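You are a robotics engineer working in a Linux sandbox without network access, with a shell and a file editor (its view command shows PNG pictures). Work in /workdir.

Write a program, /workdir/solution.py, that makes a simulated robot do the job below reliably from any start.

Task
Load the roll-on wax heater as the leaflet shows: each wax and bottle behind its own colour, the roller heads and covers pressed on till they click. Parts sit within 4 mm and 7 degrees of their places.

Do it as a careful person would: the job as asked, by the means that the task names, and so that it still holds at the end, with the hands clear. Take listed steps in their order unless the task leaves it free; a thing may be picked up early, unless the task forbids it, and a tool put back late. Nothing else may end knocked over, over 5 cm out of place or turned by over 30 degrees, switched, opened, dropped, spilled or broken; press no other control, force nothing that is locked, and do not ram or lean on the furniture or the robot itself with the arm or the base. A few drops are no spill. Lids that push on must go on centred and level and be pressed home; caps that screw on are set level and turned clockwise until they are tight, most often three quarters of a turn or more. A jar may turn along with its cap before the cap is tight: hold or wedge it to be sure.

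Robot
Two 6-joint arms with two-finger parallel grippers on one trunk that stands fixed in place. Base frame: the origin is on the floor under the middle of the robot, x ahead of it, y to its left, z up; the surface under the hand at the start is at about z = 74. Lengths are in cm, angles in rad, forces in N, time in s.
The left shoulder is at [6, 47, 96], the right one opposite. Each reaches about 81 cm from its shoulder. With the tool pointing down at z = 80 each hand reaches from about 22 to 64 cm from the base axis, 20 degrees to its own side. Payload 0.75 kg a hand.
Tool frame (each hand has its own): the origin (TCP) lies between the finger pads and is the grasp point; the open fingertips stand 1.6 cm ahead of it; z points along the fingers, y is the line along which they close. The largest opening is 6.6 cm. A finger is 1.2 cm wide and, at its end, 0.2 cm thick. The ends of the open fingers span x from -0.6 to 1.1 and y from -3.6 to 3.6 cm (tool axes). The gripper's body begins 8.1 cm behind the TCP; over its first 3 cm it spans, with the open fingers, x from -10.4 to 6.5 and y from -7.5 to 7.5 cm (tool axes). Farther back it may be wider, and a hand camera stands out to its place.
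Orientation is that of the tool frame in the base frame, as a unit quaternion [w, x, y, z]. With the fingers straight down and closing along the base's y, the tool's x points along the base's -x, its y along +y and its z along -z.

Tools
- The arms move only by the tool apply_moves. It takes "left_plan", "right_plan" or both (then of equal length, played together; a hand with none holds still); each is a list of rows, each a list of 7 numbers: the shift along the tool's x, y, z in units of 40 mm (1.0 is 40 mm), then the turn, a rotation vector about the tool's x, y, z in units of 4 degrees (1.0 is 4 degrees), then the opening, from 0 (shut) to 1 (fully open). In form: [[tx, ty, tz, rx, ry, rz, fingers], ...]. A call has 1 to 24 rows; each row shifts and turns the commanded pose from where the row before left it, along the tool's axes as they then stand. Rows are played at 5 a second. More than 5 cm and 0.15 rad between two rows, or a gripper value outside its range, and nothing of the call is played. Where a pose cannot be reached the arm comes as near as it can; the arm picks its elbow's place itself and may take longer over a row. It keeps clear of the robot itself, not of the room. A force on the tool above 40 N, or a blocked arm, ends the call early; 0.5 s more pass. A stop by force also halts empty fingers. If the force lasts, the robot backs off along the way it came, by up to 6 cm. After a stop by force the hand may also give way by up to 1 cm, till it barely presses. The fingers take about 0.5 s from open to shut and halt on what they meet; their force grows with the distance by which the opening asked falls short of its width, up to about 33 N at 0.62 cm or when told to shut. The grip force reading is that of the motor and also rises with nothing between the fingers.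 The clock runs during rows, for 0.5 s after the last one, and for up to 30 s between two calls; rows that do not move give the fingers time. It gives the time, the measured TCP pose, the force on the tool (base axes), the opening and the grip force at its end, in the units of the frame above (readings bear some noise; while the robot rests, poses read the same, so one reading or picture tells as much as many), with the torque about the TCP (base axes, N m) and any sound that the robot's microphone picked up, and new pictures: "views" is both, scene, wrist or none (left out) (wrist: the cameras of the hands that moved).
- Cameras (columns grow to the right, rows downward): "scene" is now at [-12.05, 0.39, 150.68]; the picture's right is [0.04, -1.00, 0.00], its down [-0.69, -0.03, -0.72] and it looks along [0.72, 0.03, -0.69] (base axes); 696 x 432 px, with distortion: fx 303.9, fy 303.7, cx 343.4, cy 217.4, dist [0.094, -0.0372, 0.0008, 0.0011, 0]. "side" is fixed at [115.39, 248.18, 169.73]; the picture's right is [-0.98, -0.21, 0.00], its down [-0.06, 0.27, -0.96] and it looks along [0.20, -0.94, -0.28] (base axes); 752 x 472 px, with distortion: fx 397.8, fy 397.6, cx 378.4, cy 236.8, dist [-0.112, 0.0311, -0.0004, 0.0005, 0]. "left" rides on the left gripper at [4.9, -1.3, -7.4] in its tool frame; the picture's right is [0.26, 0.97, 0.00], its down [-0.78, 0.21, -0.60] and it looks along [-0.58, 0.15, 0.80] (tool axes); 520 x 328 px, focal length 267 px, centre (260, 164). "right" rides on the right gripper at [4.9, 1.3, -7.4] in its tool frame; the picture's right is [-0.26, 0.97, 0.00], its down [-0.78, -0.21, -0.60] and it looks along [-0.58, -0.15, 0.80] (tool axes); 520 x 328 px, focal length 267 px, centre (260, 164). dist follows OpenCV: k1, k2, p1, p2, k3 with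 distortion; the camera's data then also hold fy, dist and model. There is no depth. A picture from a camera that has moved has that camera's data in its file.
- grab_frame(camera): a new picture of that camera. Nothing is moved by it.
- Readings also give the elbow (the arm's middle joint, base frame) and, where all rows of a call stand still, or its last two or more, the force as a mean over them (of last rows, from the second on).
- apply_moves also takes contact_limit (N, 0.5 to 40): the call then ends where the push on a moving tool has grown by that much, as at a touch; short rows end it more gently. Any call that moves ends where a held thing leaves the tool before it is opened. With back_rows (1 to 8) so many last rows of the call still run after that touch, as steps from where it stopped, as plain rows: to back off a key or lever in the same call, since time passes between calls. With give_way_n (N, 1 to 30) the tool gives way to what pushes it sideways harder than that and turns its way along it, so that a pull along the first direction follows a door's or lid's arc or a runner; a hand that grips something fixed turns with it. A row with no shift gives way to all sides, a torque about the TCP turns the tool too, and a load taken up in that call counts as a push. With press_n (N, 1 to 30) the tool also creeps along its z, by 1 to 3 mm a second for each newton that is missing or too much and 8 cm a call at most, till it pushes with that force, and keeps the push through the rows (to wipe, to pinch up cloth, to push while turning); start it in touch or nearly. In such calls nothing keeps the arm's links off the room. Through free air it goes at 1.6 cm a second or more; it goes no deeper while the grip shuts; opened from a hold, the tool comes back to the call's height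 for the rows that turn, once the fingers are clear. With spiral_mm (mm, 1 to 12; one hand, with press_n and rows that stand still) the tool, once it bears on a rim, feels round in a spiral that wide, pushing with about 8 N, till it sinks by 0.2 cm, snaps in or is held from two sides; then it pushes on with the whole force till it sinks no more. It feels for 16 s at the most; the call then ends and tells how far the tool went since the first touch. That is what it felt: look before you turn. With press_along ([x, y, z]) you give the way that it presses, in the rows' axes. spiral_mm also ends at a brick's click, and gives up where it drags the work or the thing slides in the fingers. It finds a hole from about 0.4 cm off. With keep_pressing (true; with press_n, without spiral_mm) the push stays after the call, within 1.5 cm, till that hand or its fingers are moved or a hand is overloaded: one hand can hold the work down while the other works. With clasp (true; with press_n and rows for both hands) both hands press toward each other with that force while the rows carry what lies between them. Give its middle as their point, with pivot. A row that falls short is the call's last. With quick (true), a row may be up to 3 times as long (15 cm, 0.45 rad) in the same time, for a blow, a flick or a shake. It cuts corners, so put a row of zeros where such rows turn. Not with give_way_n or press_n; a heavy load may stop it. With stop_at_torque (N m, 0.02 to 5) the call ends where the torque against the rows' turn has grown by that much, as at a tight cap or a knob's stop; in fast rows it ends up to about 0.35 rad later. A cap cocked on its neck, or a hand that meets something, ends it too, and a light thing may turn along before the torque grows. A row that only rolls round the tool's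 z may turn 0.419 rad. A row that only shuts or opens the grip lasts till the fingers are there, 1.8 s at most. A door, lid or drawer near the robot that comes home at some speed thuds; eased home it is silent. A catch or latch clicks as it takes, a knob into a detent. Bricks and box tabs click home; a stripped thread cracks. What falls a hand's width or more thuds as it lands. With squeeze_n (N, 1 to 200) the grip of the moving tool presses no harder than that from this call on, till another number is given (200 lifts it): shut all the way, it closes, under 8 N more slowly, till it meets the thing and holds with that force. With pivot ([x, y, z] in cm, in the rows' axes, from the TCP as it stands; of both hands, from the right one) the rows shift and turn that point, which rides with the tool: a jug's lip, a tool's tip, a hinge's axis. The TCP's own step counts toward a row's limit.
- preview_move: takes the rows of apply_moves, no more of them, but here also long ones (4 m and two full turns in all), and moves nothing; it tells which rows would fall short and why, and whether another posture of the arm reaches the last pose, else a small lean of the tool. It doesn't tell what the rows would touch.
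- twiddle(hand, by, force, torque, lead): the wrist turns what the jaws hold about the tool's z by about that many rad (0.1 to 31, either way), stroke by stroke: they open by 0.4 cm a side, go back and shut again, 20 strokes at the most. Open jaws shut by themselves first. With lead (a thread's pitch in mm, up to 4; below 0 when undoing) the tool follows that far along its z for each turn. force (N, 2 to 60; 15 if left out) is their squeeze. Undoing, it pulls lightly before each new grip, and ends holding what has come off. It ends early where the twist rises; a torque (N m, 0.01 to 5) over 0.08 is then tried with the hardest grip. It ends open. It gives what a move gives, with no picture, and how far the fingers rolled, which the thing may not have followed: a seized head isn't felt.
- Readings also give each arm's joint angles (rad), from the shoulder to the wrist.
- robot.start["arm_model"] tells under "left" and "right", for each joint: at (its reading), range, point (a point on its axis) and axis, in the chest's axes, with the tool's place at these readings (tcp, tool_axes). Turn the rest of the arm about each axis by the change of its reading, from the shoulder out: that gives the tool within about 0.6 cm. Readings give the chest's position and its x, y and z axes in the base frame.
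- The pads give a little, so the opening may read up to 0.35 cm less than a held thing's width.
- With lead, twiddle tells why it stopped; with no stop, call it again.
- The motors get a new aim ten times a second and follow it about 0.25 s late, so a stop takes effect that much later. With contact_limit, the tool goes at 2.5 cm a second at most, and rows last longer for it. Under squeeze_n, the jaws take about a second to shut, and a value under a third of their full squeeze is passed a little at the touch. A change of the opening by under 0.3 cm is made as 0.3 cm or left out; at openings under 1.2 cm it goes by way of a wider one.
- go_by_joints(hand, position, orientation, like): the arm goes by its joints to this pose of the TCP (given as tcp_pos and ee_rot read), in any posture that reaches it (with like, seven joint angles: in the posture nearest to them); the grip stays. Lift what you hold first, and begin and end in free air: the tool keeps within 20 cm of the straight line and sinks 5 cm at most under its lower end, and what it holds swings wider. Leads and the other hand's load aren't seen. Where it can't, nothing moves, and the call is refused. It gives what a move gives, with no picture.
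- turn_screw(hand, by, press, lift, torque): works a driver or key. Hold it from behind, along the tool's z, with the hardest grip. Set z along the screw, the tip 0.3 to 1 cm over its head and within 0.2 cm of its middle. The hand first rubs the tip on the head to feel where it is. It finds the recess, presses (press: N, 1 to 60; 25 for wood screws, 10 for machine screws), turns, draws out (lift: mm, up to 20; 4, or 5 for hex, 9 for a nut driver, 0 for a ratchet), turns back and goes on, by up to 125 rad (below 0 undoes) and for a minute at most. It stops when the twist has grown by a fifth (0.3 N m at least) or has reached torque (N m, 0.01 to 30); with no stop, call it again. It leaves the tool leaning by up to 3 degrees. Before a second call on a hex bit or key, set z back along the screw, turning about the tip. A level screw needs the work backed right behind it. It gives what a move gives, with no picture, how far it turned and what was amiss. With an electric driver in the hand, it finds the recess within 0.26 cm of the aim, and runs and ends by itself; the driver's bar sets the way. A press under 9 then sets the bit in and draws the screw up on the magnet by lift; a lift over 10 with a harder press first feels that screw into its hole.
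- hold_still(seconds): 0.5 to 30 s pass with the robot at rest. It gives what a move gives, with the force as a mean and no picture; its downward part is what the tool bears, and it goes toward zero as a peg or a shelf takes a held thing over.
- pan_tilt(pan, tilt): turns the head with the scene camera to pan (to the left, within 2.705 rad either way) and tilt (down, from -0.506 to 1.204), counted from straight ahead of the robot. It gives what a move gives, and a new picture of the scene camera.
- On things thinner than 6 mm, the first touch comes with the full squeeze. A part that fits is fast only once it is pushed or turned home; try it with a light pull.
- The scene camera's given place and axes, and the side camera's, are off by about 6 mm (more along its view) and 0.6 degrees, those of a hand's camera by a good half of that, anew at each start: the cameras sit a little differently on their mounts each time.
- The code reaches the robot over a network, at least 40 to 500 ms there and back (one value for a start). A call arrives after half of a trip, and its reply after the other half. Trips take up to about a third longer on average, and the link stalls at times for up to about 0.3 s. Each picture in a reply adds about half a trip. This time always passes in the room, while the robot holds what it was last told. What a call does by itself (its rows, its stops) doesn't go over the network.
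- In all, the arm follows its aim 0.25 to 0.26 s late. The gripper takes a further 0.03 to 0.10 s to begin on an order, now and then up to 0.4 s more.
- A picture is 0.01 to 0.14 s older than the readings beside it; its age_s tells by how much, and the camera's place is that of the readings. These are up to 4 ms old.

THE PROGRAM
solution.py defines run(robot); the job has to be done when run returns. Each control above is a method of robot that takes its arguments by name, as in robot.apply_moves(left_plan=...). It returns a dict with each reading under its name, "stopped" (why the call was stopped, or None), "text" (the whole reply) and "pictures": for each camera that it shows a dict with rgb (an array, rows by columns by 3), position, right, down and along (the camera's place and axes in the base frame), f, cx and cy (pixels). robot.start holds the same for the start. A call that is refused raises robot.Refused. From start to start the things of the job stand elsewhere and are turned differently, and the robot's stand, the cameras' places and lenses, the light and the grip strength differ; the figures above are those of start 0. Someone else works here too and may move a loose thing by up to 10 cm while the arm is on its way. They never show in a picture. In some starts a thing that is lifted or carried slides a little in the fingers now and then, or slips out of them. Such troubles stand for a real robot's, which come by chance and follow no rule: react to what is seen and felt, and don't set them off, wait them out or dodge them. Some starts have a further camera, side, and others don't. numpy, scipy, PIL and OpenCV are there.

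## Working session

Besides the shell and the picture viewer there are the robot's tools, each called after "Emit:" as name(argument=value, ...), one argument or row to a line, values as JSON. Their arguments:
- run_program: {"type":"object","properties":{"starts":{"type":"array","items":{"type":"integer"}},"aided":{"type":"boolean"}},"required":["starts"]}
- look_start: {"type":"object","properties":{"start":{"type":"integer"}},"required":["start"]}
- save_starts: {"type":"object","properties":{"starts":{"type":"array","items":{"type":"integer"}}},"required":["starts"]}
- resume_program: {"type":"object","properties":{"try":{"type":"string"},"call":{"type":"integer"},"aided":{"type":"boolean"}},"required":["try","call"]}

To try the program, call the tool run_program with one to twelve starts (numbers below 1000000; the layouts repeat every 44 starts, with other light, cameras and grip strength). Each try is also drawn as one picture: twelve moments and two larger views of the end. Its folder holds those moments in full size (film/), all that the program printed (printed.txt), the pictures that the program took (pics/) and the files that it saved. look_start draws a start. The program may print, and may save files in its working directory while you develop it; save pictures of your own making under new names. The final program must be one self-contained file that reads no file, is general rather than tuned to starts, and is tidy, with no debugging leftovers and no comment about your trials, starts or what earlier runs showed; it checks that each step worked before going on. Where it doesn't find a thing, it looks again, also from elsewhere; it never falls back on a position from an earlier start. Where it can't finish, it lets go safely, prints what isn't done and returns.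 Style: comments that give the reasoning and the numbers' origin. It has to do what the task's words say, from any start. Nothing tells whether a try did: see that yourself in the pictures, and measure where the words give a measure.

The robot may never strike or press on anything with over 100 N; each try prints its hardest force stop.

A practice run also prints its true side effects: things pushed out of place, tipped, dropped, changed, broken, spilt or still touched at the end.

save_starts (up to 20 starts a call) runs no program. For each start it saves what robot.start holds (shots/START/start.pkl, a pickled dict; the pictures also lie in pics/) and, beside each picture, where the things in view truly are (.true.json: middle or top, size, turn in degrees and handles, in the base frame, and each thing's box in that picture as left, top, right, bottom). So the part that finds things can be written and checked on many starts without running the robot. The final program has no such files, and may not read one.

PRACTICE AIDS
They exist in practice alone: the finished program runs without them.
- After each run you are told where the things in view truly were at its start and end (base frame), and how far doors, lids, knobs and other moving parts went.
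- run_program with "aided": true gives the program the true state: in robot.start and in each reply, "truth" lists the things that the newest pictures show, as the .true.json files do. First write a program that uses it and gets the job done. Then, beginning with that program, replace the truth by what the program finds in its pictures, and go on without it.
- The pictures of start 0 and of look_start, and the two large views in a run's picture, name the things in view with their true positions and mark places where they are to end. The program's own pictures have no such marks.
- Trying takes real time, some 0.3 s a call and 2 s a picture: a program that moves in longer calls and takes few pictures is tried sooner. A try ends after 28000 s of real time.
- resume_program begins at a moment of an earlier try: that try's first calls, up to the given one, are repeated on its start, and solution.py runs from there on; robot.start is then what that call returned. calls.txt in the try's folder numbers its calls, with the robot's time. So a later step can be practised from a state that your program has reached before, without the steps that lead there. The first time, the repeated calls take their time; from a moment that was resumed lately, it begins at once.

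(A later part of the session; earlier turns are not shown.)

Emit:
run_program(
  starts=[0],
  aided=true,
)

```text
start 0: the program ran to its end; ended at 491 s after 170 calls; force stops 0; side effects: wax cartridge2 is still touched; picture: runs/009_start0/film.png
truly, at the start (base frame, cm): wax heater dock middle [50.2, -6.1, 75.7], turned 23.0 degrees; wax hand piece middle [48.4, 31.3, 78.7], turned -90.0 degrees; honey wax cartridge middle [58.0, -44.2, 79.7], turned -87.0 degrees; wax hand piece middle [55.3, 31.8, 78.7], turned -87.0 degrees; rose wax cartridge middle [64.9, -44.4, 79.7], turned -91.0 degrees; wax hand piece middle [62.2, 32.2, 78.7], turned -84.0 degrees; aloe wax cartridge middle [51.1, -43.9, 79.7], turned -95.0 degrees; wax cleanser bottle middle [41.5, 31.2, 79.2], turned -96.0 degrees; wax oil bottle middle [44.2, -43.9, 79.2], turned -82.0 degrees; roller head middle [44.6, -32.9, 75.8], turned -97.0 degrees; heater cover middle [42.2, 20.2, 77.4], turned -82.0 degrees; roller head middle [51.5, -33.2, 75.8], turned -91.0 degrees; heater cover middle [49.1, 20.7, 77.4], turned -87.0 degrees; roller head middle [58.4, -33.5, 75.8], turned -85.0 degrees; heater cover middle [56.0, 21.1, 77.4], turned -92.0 degrees; heater tray middle [52.1, 26.4, 74.6], turned -86.0 degrees
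truly, at the end (base frame, cm): wax heater dock middle [27.6, -0.5, 75.7], turned -90.0 degrees; wax hand piece middle [28.4, 7.6, 79.6], turned -90.0 degrees; honey wax cartridge middle [58.0, -44.2, 79.7], turned -87.0 degrees; wax hand piece middle [28.4, -0.4, 79.6], turned -89.0 degrees; rose wax cartridge middle [64.9, -44.4, 79.7], turned -91.0 degrees; wax hand piece middle [28.4, -8.5, 79.6], turned -91.0 degrees; aloe wax cartridge middle [51.0, -44.0, 83.0], turned -95.0 degrees; wax cleanser bottle middle [41.5, 31.2, 79.2], turned -96.0 degrees; wax oil bottle middle [44.2, -43.9, 79.2], turned -82.0 degrees; roller head middle [44.6, -32.9, 75.8], turned -97.0 degrees; heater cover middle [42.2, 20.2, 77.4], turned -82.0 degrees; roller head middle [51.5, -33.2, 75.8], turned -91.0 degrees; heater cover middle [49.1, 20.7, 77.4], turned -87.0 degrees; roller head middle [58.4, -33.5, 75.8], turned -85.0 degrees; heater cover middle [56.0, 21.1, 77.4], turned -92.0 degrees; wax tray middle [54.7, -38.5, 74.6], turned -92.0 degrees
Trouble('the right hand has no free way')
```

```bash
cd /workdir && cut -c1-210 runs/009_start0/debug.txt | head -120
```

```text
      #1 l miss r[-1.03 0.46 -0.23] p[-0.15 -0.16 -0.31] F [-0.80 0.10 1.80] w 6.59 
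      #2 r miss r[0.57 0.11 0.11] p[-0.21 -0.08 -0.25] F [2.00 -0.20 2.30] w 6.59 
#3 dock [50.79 -5.75 74.00] 23.3 [([50.2, -6.1, 75.7], 23.0)]
      #4 l miss r[-0.34 0.40 0.04] p[0.01 0.06 0.04] F [-4.50 4.90 -2.30] w 6.59 
      #5 l miss r[-0.28 0.52 0.25] p[0.17 0.19 -0.38] F [6.80 -3.20 1.70] w 6.59 
      #6 l miss r[-0.87 0.56 0.29] p[0.01 0.19 -0.51] F [5.90 -0.70 -0.20] w 6.59 
      #7 l miss r[-0.98 0.55 -0.20] p[-0.10 0.14 -0.55] F [4.90 0.40 0.80] w 6.59 
      #8 l miss r[-0.88 -0.30 -0.27] p[0.00 -0.25 -0.27] F [1.80 0.60 0.00] w 6.59 
      #9 r miss r[-0.22 0.17 0.14] p[0.04 0.11 0.10] F [-5.20 -5.20 -2.80] w 6.59 
      #10 r miss r[-0.45 0.90 -0.18] p[0.15 -0.11 -0.50] F [7.30 4.40 0.60] w 6.59 
      #11 r miss r[0.11 0.77 -0.01] p[0.20 -0.10 -0.21] F [6.10 2.70 0.80] w 6.59 
      #12 r miss r[0.62 0.77 -0.01] p[0.21 -0.12 -0.57] F [4.80 -0.60 0.40] w 6.59 
      #13 r miss r[1.02 -0.29 0.17] p[-0.24 0.26 0.01] F [2.80 0.30 1.00] w 6.59 
survey [('[55.94 20.84]', 0.87), ('[49.00 20.40]', 0.84), ('[58.19 -43.87]', 0.84), ('[51.37 -43.71]', 0.83), ('[65.07 -44.05]', 0.81), ('[42.06 19.95]', 0.8), ('[44.46 -43.82]', 0.76), ('[54.92 31.75]', 0.76),
      #14 l miss r[-1.11 -0.19 -0.27] p[-0.23 -0.38 -0.32] F [2.10 -0.10 0.70] w 6.59 
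      #15 r miss r[-0.16 0.27 0.09] p[-0.02 -0.06 -0.09] F [-4.90 -5.80 -0.50] w 6.59 
      #16 r miss r[-0.21 0.45 0.26] p[-0.06 -0.00 -0.30] F [-2.50 -3.20 1.20] w 6.59 
      #17 r miss r[-0.21 0.18 -0.12] p[0.04 -0.05 -0.16] F [0.40 -0.10 1.20] w 6.59 
      #18 r miss r[-0.18 0.07 -0.12] p[0.16 0.04 0.16] F [1.00 0.90 1.10] w 6.59 
      #19 r miss r[-0.07 0.09 -0.11] p[0.15 0.05 0.14] F [-0.40 -1.80 6.00] w 4.91 
      #22 r miss r[-1.51 0.59 -0.53] p[-0.13 -0.55 -1.29] F [-3.20 -7.80 -10.60] w 4.91 
      #23 r miss r[-1.34 0.77 -0.47] p[0.02 -0.45 0.01] F [-4.40 -11.30 11.60] w 4.94 
      #24 r miss r[0.14 -0.03 -0.54] p[0.24 0.08 -0.09] F [-1.20 -3.00 1.10] w 6.59 
      #25 r miss r[-0.74 0.07 -0.01] p[-0.01 -0.05 -0.70] F [0.50 -0.10 -2.70] w 6.59 
      #26 l miss r[-1.23 -0.30 -0.16] p[-0.30 -0.38 -0.35] F [1.30 -0.40 -0.80] w 6.59 
      #27 r miss r[1.25 0.17 0.06] p[-0.14 0.18 -0.29] F [-1.80 2.00 -2.00] w 6.59 
#28 dock [28.33 -0.25 74.00] -89.9 [([27.6, -0.5, 75.7], -90.0)]
#28 SEAT honey hand piece t 117.3
  plan [48.26 31.26 74.36] ('left', 0, 0, 0)
      #29 l miss r[-0.64 0.36 -0.08] p[-0.28 -0.28 -0.22] F [-3.60 1.20 -0.20] w 6.59 
  #29 confirm True r[-0.01 0.02 0.65] p[0.10 -0.19 0.06] err [-0.01 0.01 -0.02] [-3.51 -0.78 -0.14]
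      #31 l miss r[-0.91 -0.03 -0.53] p[0.09 -0.55 0.11] F [0.90 -0.50 1.40] w 6.59 
      #32 l miss r[-0.89 0.31 -0.05] p[-0.12 -0.36 -0.03] F [0.20 -0.50 0.50] w 6.59 
      #33 l miss r[-0.41 0.13 -0.13] p[-0.05 -0.05 -0.15] F [-1.20 0.30 -0.10] w 6.59 
  #33 confirm True r[-0.05 -0.04 0.06] p[0.31 0.08 0.06] err [0.14 0.22 0.03] [1.10 -0.50 -0.28]
      #34 l miss r[-0.42 0.19 0.29] p[0.08 0.10 0.03] F [1.20 -0.20 1.30] w 6.59 
  #34 confirm True r[-0.00 -0.02 0.15] p[-0.02 -0.01 0.01] err [0.16 0.24 -0.00] [0.96 -0.39 -0.41]
      #35 l miss r[-0.23 -0.02 0.11] p[-0.06 -0.16 0.11] F [0.20 -0.70 1.10] w 6.59 
      #36 l miss r[-0.15 0.06 0.11] p[-0.06 -0.13 0.08] F [0.20 -0.90 8.30] w 3.72 
      #37 l miss r[0.18 0.81 0.00] p[-0.23 0.00 -0.36] F [-0.10 -0.50 -4.80] w 3.72 
      #38 r miss r[-0.13 -0.10 0.29] p[-0.02 -0.05 -0.10] F [-4.30 -4.50 0.80] w 6.59 
      #39 l miss r[-0.15 0.07 0.10] p[-0.05 -0.25 0.08] F [1.20 -1.60 0.50] w 3.72 
      #41 r miss r[-0.10 -0.01 0.22] p[0.05 -0.17 -0.18] F [3.20 3.70 -0.40] w 6.59 
      #42 r miss r[-0.09 -0.52 -0.22] p[0.13 -0.06 -0.02] F [0.60 1.10 1.90] w 6.59 
      single mid [-8.86 1.49 9.43] foot [-8.98 1.60 5.18] yaw 1.2 lean 2.2 sup 0.76/82
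      single mid [-8.86 1.38 9.41] foot [-9.00 1.46 5.16] yaw 2.2 lean 2.2 sup 0.76/62
   #42 v2 mid [-8.91 1.43 9.37] foot [-9.03 1.52 5.12] yaw 1.6 lean 2.1 sup 0.76/146 true mid [-9.00 1.50 9.30] yaw 1 tilt 2 | chg r[1.86 -1.26 1.49] p[0.82 1.31 -0.30]
      #43 l miss r[-0.06 -0.22 -0.20] p[0.07 -0.16 0.06] F [-0.20 1.60 -0.20] w 3.72 
      #44 l miss r[-0.22 0.10 -0.37] p[-0.08 -0.09 0.11] F [1.30 -0.90 0.30] w 3.72 
      #45 l miss r[0.02 -0.15 -0.28] p[-0.05 -0.05 -0.10] F [0.30 -0.50 -0.20] w 3.72 
      #47 r miss r[-0.24 -0.11 -0.05] p[-0.01 0.03 0.00] F [-1.90 -3.20 -1.00] w 6.59 
      #48 r miss r[0.19 -0.51 0.11] p[0.19 0.06 0.05] F [-1.00 -0.90 0.90] w 6.59 
      single mid [-7.90 0.75 8.17] foot [-7.91 0.74 3.92] yaw 0.1 lean 0.1 sup 0.77/67
      single mid [-8.11 0.67 7.94] foot [-8.09 0.69 3.69] yaw -0.9 lean 0.5 sup 0.76/72
   #48 v2 mid [-7.97 0.82 8.08] foot [-7.95 0.81 3.83] yaw -0.1 lean 0.2 sup 0.75/141 true mid [-8.10 0.80 8.00] yaw 0 tilt 0 | chg r[-0.21 0.28 0.22] p[0.07 0.01 0.08]
      #49 l miss r[-0.02 0.29 0.02] p[0.05 -0.00 0.03] F [0.30 0.00 1.10] w 3.72 
   #50 v1 mid [-7.97 0.85 7.22] foot [-7.93 0.90 2.97] yaw -0.5 lean 0.8 sup 0.72/59 true mid [-8.10 0.90 7.30] yaw 0 tilt 0 | chg r[-0.50 -0.86 -0.54] p[0.13 -0.06 0.00]
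      #51 l miss r[-0.03 -0.09 -0.37] p[-0.01 -0.01 0.05] F [0.10 -0.30 0.80] w 3.72 
   #52 v1 mid [-7.92 0.86 5.70] foot [-7.83 0.94 1.45] yaw -0.3 lean 1.5 sup 0.70/54 true mid [-8.10 0.80 5.70] yaw 0 tilt 1 | chg r[-1.10 -0.96 0.05] p[0.18 -0.15 0.06]
      #53 l miss r[-0.06 -0.33 -0.25] p[0.15 -0.12 0.12] F [0.00 2.00 3.90] w 3.72 
   #54 v1 mid [-7.86 0.92 5.73] foot [-7.83 0.96 1.48] yaw -0.4 lean 0.7 sup 0.69/53 true mid [-8.00 0.90 5.80] yaw 0 tilt 2 | chg r[-0.35 -0.21 -0.12] p[0.01 -0.04 0.01]
      #55 l miss r[-0.33 -0.46 -0.37] p[0.15 -0.12 0.15] F [-0.50 2.20 -0.90] w 3.72 
      #56 l miss r[0.08 -0.06 -0.13] p[0.08 -0.05 0.11] F [-2.00 4.10 -0.50] w 6.59 
      #57 l miss r[0.33 0.32 0.24] p[-0.09 0.15 -0.20] F [0.00 -0.30 -2.70] w 6.59 
      #59 r miss r[-0.20 -0.49 0.13] p[0.10 -0.10 0.08] F [-0.10 -0.10 2.10] w 6.59 
      #60 r miss r[-0.22 -0.63 0.14] p[0.04 -0.11 -0.09] F [-0.60 -0.50 0.90] w 6.59 
   #60 v2 mid [-8.02 0.72 5.64] foot [-8.00 0.72 1.39] yaw 0.3 lean 0.3 sup 0.75/155 true mid [-8.10 0.80 5.60] yaw 0 tilt 0 | chg r[0.13 0.57 0.72] p[-0.24 0.17 -0.10]
#60 SEAT rose hand piece t 197.7
  plan [55.57 31.42 74.49] ('left', 180, 0, 0)
      #61 l miss r[-0.88 0.68 -0.10] p[-0.09 -0.05 -0.32] F [-5.10 2.00 -0.80] w 6.59 
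  #61 confirm True r[-0.00 0.00 -0.06] p[-0.03 0.21 0.01] err [0.14 0.21 0.02] [1.10 -0.49 -0.22]
      #62 l miss r[-0.73 0.42 -0.39] p[-0.12 -0.15 -0.24] F [1.00 -0.30 1.20] w 6.59 
      #63 l miss r[-0.24 0.10 -0.15] p[0.06 -0.13 0.01] F [-0.20 0.90 1.50] w 6.59 
  #63 confirm True r[-0.01 -0.01 0.01] p[-0.00 -0.03 0.00] err [0.14 0.21 0.04] [1.14 -0.44 -0.28]
      #64 l miss r[-0.11 0.38 -0.02] p[-0.04 -0.08 -0.04] F [-0.40 -1.00 1.50] w 6.59 
      #65 l miss r[-0.10 0.38 -0.18] p[-0.05 -0.05 -0.14] F [2.10 -1.80 8.50] w 3.72 
      #66 l miss r[0.24 1.22 -0.16] p[-0.28 0.14 -0.72] F [0.20 1.00 -3.10] w 3.72 
      #68 r miss r[0.03 -0.08 0.21] p[0.15 0.11 -0.06] F [-4.10 -3.20 0.50] w 6.59 
      #69 l miss r[0.28 0.01 0.08] p[-0.37 0.10 -0.11] F [-3.00 5.10 -3.50] w 3.72 
      #71 r miss r[-0.06 -0.36 -0.10] p[0.12 0.01 -0.06] F [3.30 2.30 -0.10] w 6.59 
      #72 r miss r[-0.12 -0.52 -0.02] p[0.24 -0.01 -0.12] F [-1.00 0.60 1.10] w 6.59 
      single mid [-2.81 -0.92 30.49] foot [-2.83 -0.92 26.24] yaw 0.1 lean 0.3 sup 0.00/0
      single mid [-3.16 -0.27 29.99] foot [-3.14 -0.20 25.74] yaw 0.9 lean 1.0 sup 0.84/32
   #72 v2 mid [-3.16 -0.28 29.99] foot [-3.14 -0.21 25.74] yaw 0.9 lean 1.0 sup 0.84/32 true mid [-3.60 0.00 30.10] yaw 0 tilt 2 | chg r[-0.58 -1.00 0.83] p[0.71 0.31 -0.50]
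      #73 l miss r[0.26 -0.28 0.16] p[-0.18 0.08 -0.09] F [-3.20 5.50 -4.80] w 3.72 
      #75 l miss r[0.02 -0.20 0.24] p[-0.16 -0.10 -0.13] F [-0.30 1.10 0.00] w 3.72 
      #76 l miss r[0.10 -0.12 -0.08] p[0.00 -0.03 -0.10] F [-1.10 1.20 -0.50] w 3.72 
      #78 r miss r[-0.14 -0.05 0.32] p[0.00 0.06 -0.03] F [-3.00 -1.80 -1.20] w 6.59 
      #79 r miss r[-0.05 -0.17 0.11] p[0.04 -0.02 -0.09] F [0.60 -0.40 1.40] w 6.59 
      single mid [-0.59 0.98 8.18] foot [-0.56 0.80 3.93] yaw 0.8 lean 2.5 sup 0.81/69
      single mid [-0.70 0.93 7.95] foot [-0.71 0.74 3.70] yaw -0.3 lean 2.5 sup 0.71/83
   #79 v2 mid [-0.61 1.05 8.10] foot [-0.59 0.87 3.85] yaw 0.4 lean 2.4 sup 0.74/157 true mid [-0.70 1.00 8.10] yaw 0 tilt 3 | chg r[-0.38 2.52 0.50] p[0.09 0.60 0.10]
      #80 l miss r[0.23 -0.13 -0.04] p[0.05 0.23 -0.00] F [-1.70 4.70 -0.30] w 3.72 
      #81 l miss r[-0.02 -0.04 -0.12] p[0.12 -0.10 0.09] F [0.30 0.40 0.40] w 3.72 
      #82 l miss r[-0.01 -0.04 0.12] p[0.06 -0.05 0.05] F [0.20 -0.30 -0.10] w 3.72 
      #84 r miss r[0.26 -0.25 0.33] p[-0.13 0.03 -0.05] F [-0.50 -0.20 1.70] w 6.59 
      #85 r miss r[-0.14 -0.68 0.11] p[0.25 -0.10 -0.13] F [-0.10 -0.30 1.40] w 6.59 
      single mid [-0.04 0.71 8.08] foot [-0.06 0.70 3.83] yaw -0.5 lean 0.3 sup 0.73/87
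      single mid [-0.09 0.69 7.91] foot [-0.11 0.67 3.66] yaw 0.4 lean 0.4 sup 0.80/71
   #85 v2 mid [-0.07 0.65 8.00] foot [-0.09 0.63 3.75] yaw -0.2 lean 0.3 sup 0.76/156 true mid [-0.10 0.70 8.00] yaw -1 tilt 1 | chg r[0.25 0.25 -0.34] p[-0.19 0.14 -0.15]
      #86 l miss r[0.07 -0.27 -0.13] p[-0.11 0.13 0.08] F [1.00 -1.50 0.90] w 3.72 
      #87 l miss r[-0.25 0.06 -0.14] p[-0.05 -0.24 0.03] F [0.70 0.60 -0.10] w 3.72 
      #88 l miss r[-0.00 0.13 -0.22] p[-0.14 0.10 -0.14] F [-0.20 -0.50 0.10] w 3.72 
      #89 l miss r[0.16 0.13 0.10] p[0.10 -0.00 -0.02] F [-0.10 -0.90 0.10] w 3.72 
      #91 r miss r[-0.08 -0.39 0.21] p[-0.04 -0.12 -0.02] F [-2.40 -3.00 -1.80] w 6.59 
      #92 r miss r[-0.08 -0.20 0.04] p[0.05 -0.02 -0.11] F [0.00 0.80 1.10] w 6.59 
      single mid [0.11 0.97 8.23] foot [0.13 0.96 3.98] yaw 0.8 lean 0.2 sup 0.80/70
      single mid [-0.09 0.85 7.90] foot [-0.13 0.81 3.65] yaw -0.6 lean 0.8 sup 0.72/80
   #92 v2 mid [0.08 1.06 8.14] foot [0.09 1.03 3.89] yaw 0.4 lean 0.4 sup 0.75/155 true mid [0.00 1.00 8.00] yaw 0 tilt 0 | chg r[-0.21 0.27 0.27] p[0.19 -0.11 0.06]
      #93 l miss r[-0.23 -0.08 0.37] p[0.10 0.11 0.00] F [-0.60 0.30 0.40] w 3.72 
      #94 l miss r[0.10 0.07 -0.19] p[-0.05 0.01 0.17] F [0.00 -1.70 0.50] w 3.72 
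      #95 l miss r[0.18 -0.01 -0.19] p[0.03 -0.14 -0.10] F [-1.00 1.30 0.00] w 3.72 
      #96 l miss r[-0.06 0.07 0.05] p[-0.03 -0.03 0.02] F [0.60 -1.10 0.80] w 3.72 
      #98 r miss r[0.14 -0.43 0.61] p[0.04 -0.04 0.03] F [-0.10 -0.10 2.00] w 6.59 
      #99 r miss r[0.07 -0.59 -0.11] p[0.15 -0.08 -0.18] F [0.00 1.40 1.70] w 6.59 
      single mid [-0.09 0.54 8.09] foot [-0.07 0.55 3.84] yaw -0.8 lean 0.3 sup 0.72/76
      single mid [-0.12 0.64 7.97] foot [-0.11 0.64 3.72] yaw 0.4 lean 0.0 sup 0.80/70
   #99 v2 mid [-0.05 0.55 8.08] foot [-0.05 0.55 3.83] yaw -0.3 lean 0.0 sup 0.75/148 true mid [-0.10 0.70 8.00] yaw -1 tilt 0 | chg r[0.08 -0.11 -0.38] p[-0.17 0.08 -0.04]
      #100 l miss r[-0.06 0.05 0.15] p[0.17 0.13 0.03] F [1.00 -1.20 0.50] w 3.72 
      #101 l miss r[0.18 0.13 0.31] p[0.14 0.14 0.05] F [-0.80 0.80 0.00] w 3.72 
```

```bash
cd /workdir && cut -c1-200 runs/009_start0/debug.txt | sed -n '121,400p' | grep -v " r miss\|single" | cut -c1-190
```

```text
      #102 l miss r[0.02 -0.03 0.15] p[0.04 0.06 -0.07] F [0.20 -0.70 1.40] w 3.72 
   #105 v2 mid [0.02 0.97 8.07] foot [0.01 0.97 3.82] yaw 0.5 lean 0.1 sup 0.74/156 true mid [-0.10 0.90 8.00] yaw 0 tilt 0 | chg r[0.02 0.08 0.39] p[0.17 -0.08 0.04]
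      #106 l miss r[0.44 -0.05 -0.10] p[0.01 0.00 -0.01] F [0.00 -0.20 0.90] w 3.72 
   #107 v1 mid [-0.05 0.68 7.20] foot [-0.05 0.73 2.95] yaw -0.8 lean 0.8 sup 0.66/68 true mid [0.00 0.80 7.30] yaw -1 tilt 0 | chg r[-0.46 -0.71 -0.68] p[-0.04 -0.01 -0.00]
      #108 l miss r[-0.01 -0.11 -0.46] p[-0.04 -0.04 -0.07] F [-2.40 4.80 1.20] w 3.72 
   #109 v1 mid [0.04 0.71 5.52] foot [0.10 0.77 1.27] yaw -0.5 lean 1.2 sup 0.68/55 true mid [0.10 0.80 5.70] yaw 0 tilt 1 | chg r[-0.85 -0.78 -0.04] p[0.04 -0.05 -0.01]
      #110 l miss r[0.05 0.15 -0.19] p[-0.03 -0.08 -0.02] F [-1.70 5.30 3.90] w 3.72 
   #111 v1 mid [0.10 0.77 5.57] foot [0.14 0.78 1.32] yaw -0.4 lean 0.6 sup 0.66/55 true mid [0.10 0.80 5.80] yaw 0 tilt 2 | chg r[-0.64 -0.21 -0.24] p[0.06 -0.07 -0.01]
      #112 l miss r[-0.18 0.18 -0.35] p[0.03 -0.08 -0.00] F [-1.10 4.40 -0.10] w 3.72 
      #113 l miss r[-0.17 0.17 0.22] p[-0.01 -0.11 -0.00] F [-1.10 2.00 -0.10] w 6.59 
      #114 l miss r[0.49 0.32 -0.17] p[-0.10 0.05 -0.45] F [0.30 -0.20 -2.00] w 6.59 
   #117 v2 mid [-0.01 0.75 5.59] foot [0.04 0.72 1.34] yaw 1.0 lean 0.7 sup 0.74/157 true mid [-0.10 0.80 5.60] yaw 1 tilt 0 | chg r[-0.10 0.36 1.39] p[-0.05 0.10 0.02]
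#117 SEAT aloe hand piece t 352.4
  plan [62.45 31.88 74.50] ('left', 180, -10, 0)
      #118 l miss r[-0.68 0.27 -0.07] p[0.04 -0.06 -0.48] F [-7.70 2.80 -0.60] w 6.59 
  #118 confirm True r[-0.00 -0.02 -0.05] p[0.00 0.25 0.01] err [0.14 0.22 -0.01] [0.71 -1.52 -0.08]
      #119 l miss r[-0.72 0.25 -0.41] p[0.05 -0.31 -0.21] F [1.00 -1.00 1.10] w 6.59 
      #120 l miss r[-0.38 0.11 -0.31] p[0.04 -0.01 -0.10] F [1.20 -0.50 0.80] w 6.59 
  #120 confirm True r[0.07 -0.03 -0.33] p[0.00 -0.11 -0.07] err [0.14 0.21 0.16] [0.17 -3.89 -0.47]
      #121 l miss r[-0.20 0.26 0.15] p[0.06 -0.03 0.02] F [-2.40 2.10 0.80] w 6.59 
      #122 l miss r[-0.02 0.10 0.09] p[0.13 -0.05 0.04] F [-5.80 2.70 1.90] w 3.72 
      #123 l miss r[0.27 1.64 -0.04] p[-0.37 0.04 -1.03] F [0.20 -0.40 -3.90] w 3.72 
      #127 l miss r[0.64 -0.03 -0.53] p[-0.30 -0.02 -0.54] F [1.30 -2.20 0.90] w 3.72 
   #130 v2 mid [6.86 1.39 14.17] foot [6.91 1.40 9.92] yaw 1.9 lean 0.6 sup 0.79/147 true mid [6.80 1.50 14.10] yaw 2 tilt 1 | chg r[-1.21 -0.07 2.40] p[0.93 1.04 -0.39]
      #131 l miss r[0.35 -0.37 -0.53] p[-0.26 0.09 -0.31] F [-2.60 6.80 -1.90] w 3.72 
      #132 l miss r[0.43 -0.32 -0.71] p[-0.16 -0.07 -0.17] F [0.20 -0.60 -0.30] w 3.72 
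      #133 l miss r[0.27 -0.27 -0.39] p[-0.09 0.09 -0.36] F [-0.40 0.40 -0.30] w 3.72 
      #134 l miss r[0.36 -0.03 -0.42] p[-0.08 0.15 -0.19] F [1.20 -1.80 0.00] w 3.72 
      #135 l miss r[0.10 0.11 -0.03] p[0.03 -0.12 0.20] F [-1.70 2.20 -0.20] w 3.72 
   #138 v2 mid [8.08 0.91 8.39] foot [8.11 0.89 4.14] yaw 0.3 lean 0.4 sup 0.75/155 true mid [8.00 0.90 8.40] yaw 0 tilt 0 | chg r[-0.39 0.16 0.31] p[0.12 0.00 0.09]
      #139 l miss r[0.38 0.05 -0.01] p[0.13 0.15 -0.20] F [-1.60 3.40 -1.20] w 3.72 
      #140 l miss r[-0.04 -0.01 0.07] p[0.02 0.04 0.10] F [1.10 -0.70 -0.30] w 3.72 
   #143 v2 mid [7.90 0.65 8.15] foot [7.90 0.66 3.90] yaw -0.1 lean 0.3 sup 0.76/154 true mid [7.90 0.70 8.10] yaw 0 tilt 0 | chg r[0.07 -0.25 -0.18] p[-0.12 0.07 -0.05]
      #144 l miss r[-0.31 -0.22 0.13] p[0.19 -0.06 0.44] F [0.30 -0.60 0.80] w 3.72 
      #145 l miss r[0.11 -0.13 0.21] p[0.08 0.16 -0.25] F [-1.20 3.90 -1.00] w 3.72 
      #146 l miss r[-0.13 0.13 0.33] p[0.03 -0.13 -0.02] F [0.10 2.10 0.00] w 3.72 
      #147 l miss r[0.04 0.06 -0.15] p[-0.02 0.01 -0.02] F [1.00 -2.20 -0.40] w 3.72 
   #150 v2 mid [8.02 0.84 8.07] foot [8.03 0.83 3.82] yaw -0.0 lean 0.2 sup 0.74/150 true mid [8.00 0.80 8.00] yaw 0 tilt 0 | chg r[-0.21 0.07 0.15] p[0.10 -0.05 -0.02]
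      #151 l miss r[-0.17 0.16 0.24] p[0.11 -0.03 0.20] F [-0.20 -0.10 1.70] w 3.72 
   #152 v1 mid [7.98 0.75 7.32] foot [8.06 0.80 3.08] yaw -0.4 lean 1.3 sup 0.72/73 true mid [8.00 0.90 7.50] yaw 0 tilt 0 | chg r[-0.89 -0.85 -0.68] p[-0.04 -0.01 -0.07]
      #153 l miss r[0.08 0.05 0.36] p[-0.02 -0.01 0.09] F [-3.70 7.30 -0.40] w 3.72 
   #154 v1 mid [8.06 0.76 5.73] foot [8.08 0.82 1.48] yaw 0.4 lean 0.8 sup 0.70/58 true mid [8.10 0.90 5.90] yaw 1 tilt 2 | chg r[-0.38 -0.79 0.04] p[0.09 -0.09 0.04]
      #155 l miss r[0.27 -0.25 -0.24] p[-0.03 -0.02 -0.04] F [-2.70 5.60 4.00] w 3.72 
   #156 v1 mid [8.02 0.80 5.55] foot [8.07 0.80 1.30] yaw -0.5 lean 0.7 sup 0.66/58 true mid [8.00 0.90 5.80] yaw 0 tilt 2 | chg r[-0.94 0.25 -0.26] p[0.03 -0.08 -0.02]
      #157 l miss r[-0.03 -0.14 -0.17] p[-0.01 -0.05 0.09] F [-2.40 6.10 -1.00] w 3.72 
      #158 l miss r[-0.01 -0.24 0.34] p[-0.06 -0.14 0.20] F [-3.00 6.70 0.70] w 6.59 
      #159 l miss r[0.48 0.01 0.16] p[-0.07 0.01 -0.40] F [0.00 -1.00 -2.00] w 6.59 
   #162 v2 mid [8.00 0.73 5.59] foot [8.03 0.74 1.34] yaw -0.5 lean 0.3 sup 0.75/154 true mid [8.00 0.80 5.60] yaw -1 tilt 0 | chg r[0.36 -0.09 -0.01] p[-0.06 0.04 0.05]
#162 SEAT aloe cartridge t 469.3
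  plan [51.37 -43.71 74.36] ('right', 0, 0, 0)
  #164 confirm True r[-0.03 0.04 0.06] p[0.33 0.17 0.01] err [0.57 0.38 -0.13] [1.97 0.85 1.20]
  #166 confirm True r[0.03 0.09 0.27] p[-0.00 -0.00 0.02] err [0.59 0.37 -0.18] [1.97 0.85 0.74]
      #170 l miss r[0.36 0.44 0.01] p[0.31 0.17 -0.40] F [-0.10 -0.40 -2.50] w 6.59 
Traceback (most recent call last):
  File "solution.py", line 1623, in work
    W.put(W.take(seat),seat)
    ~~~~~^^^^^^^^^^^^^^^^^^^
  File "solution.py", line 1496, in put
    self.travel(hand, first)
    ~~~~~~~~~~~^^^^^^^^^^^^^
  File "solution.py", line 1115, in travel
    raise Trouble(f"the {hand.name} hand has no free way")
<run_path>.Trouble: the right hand has no free way
```

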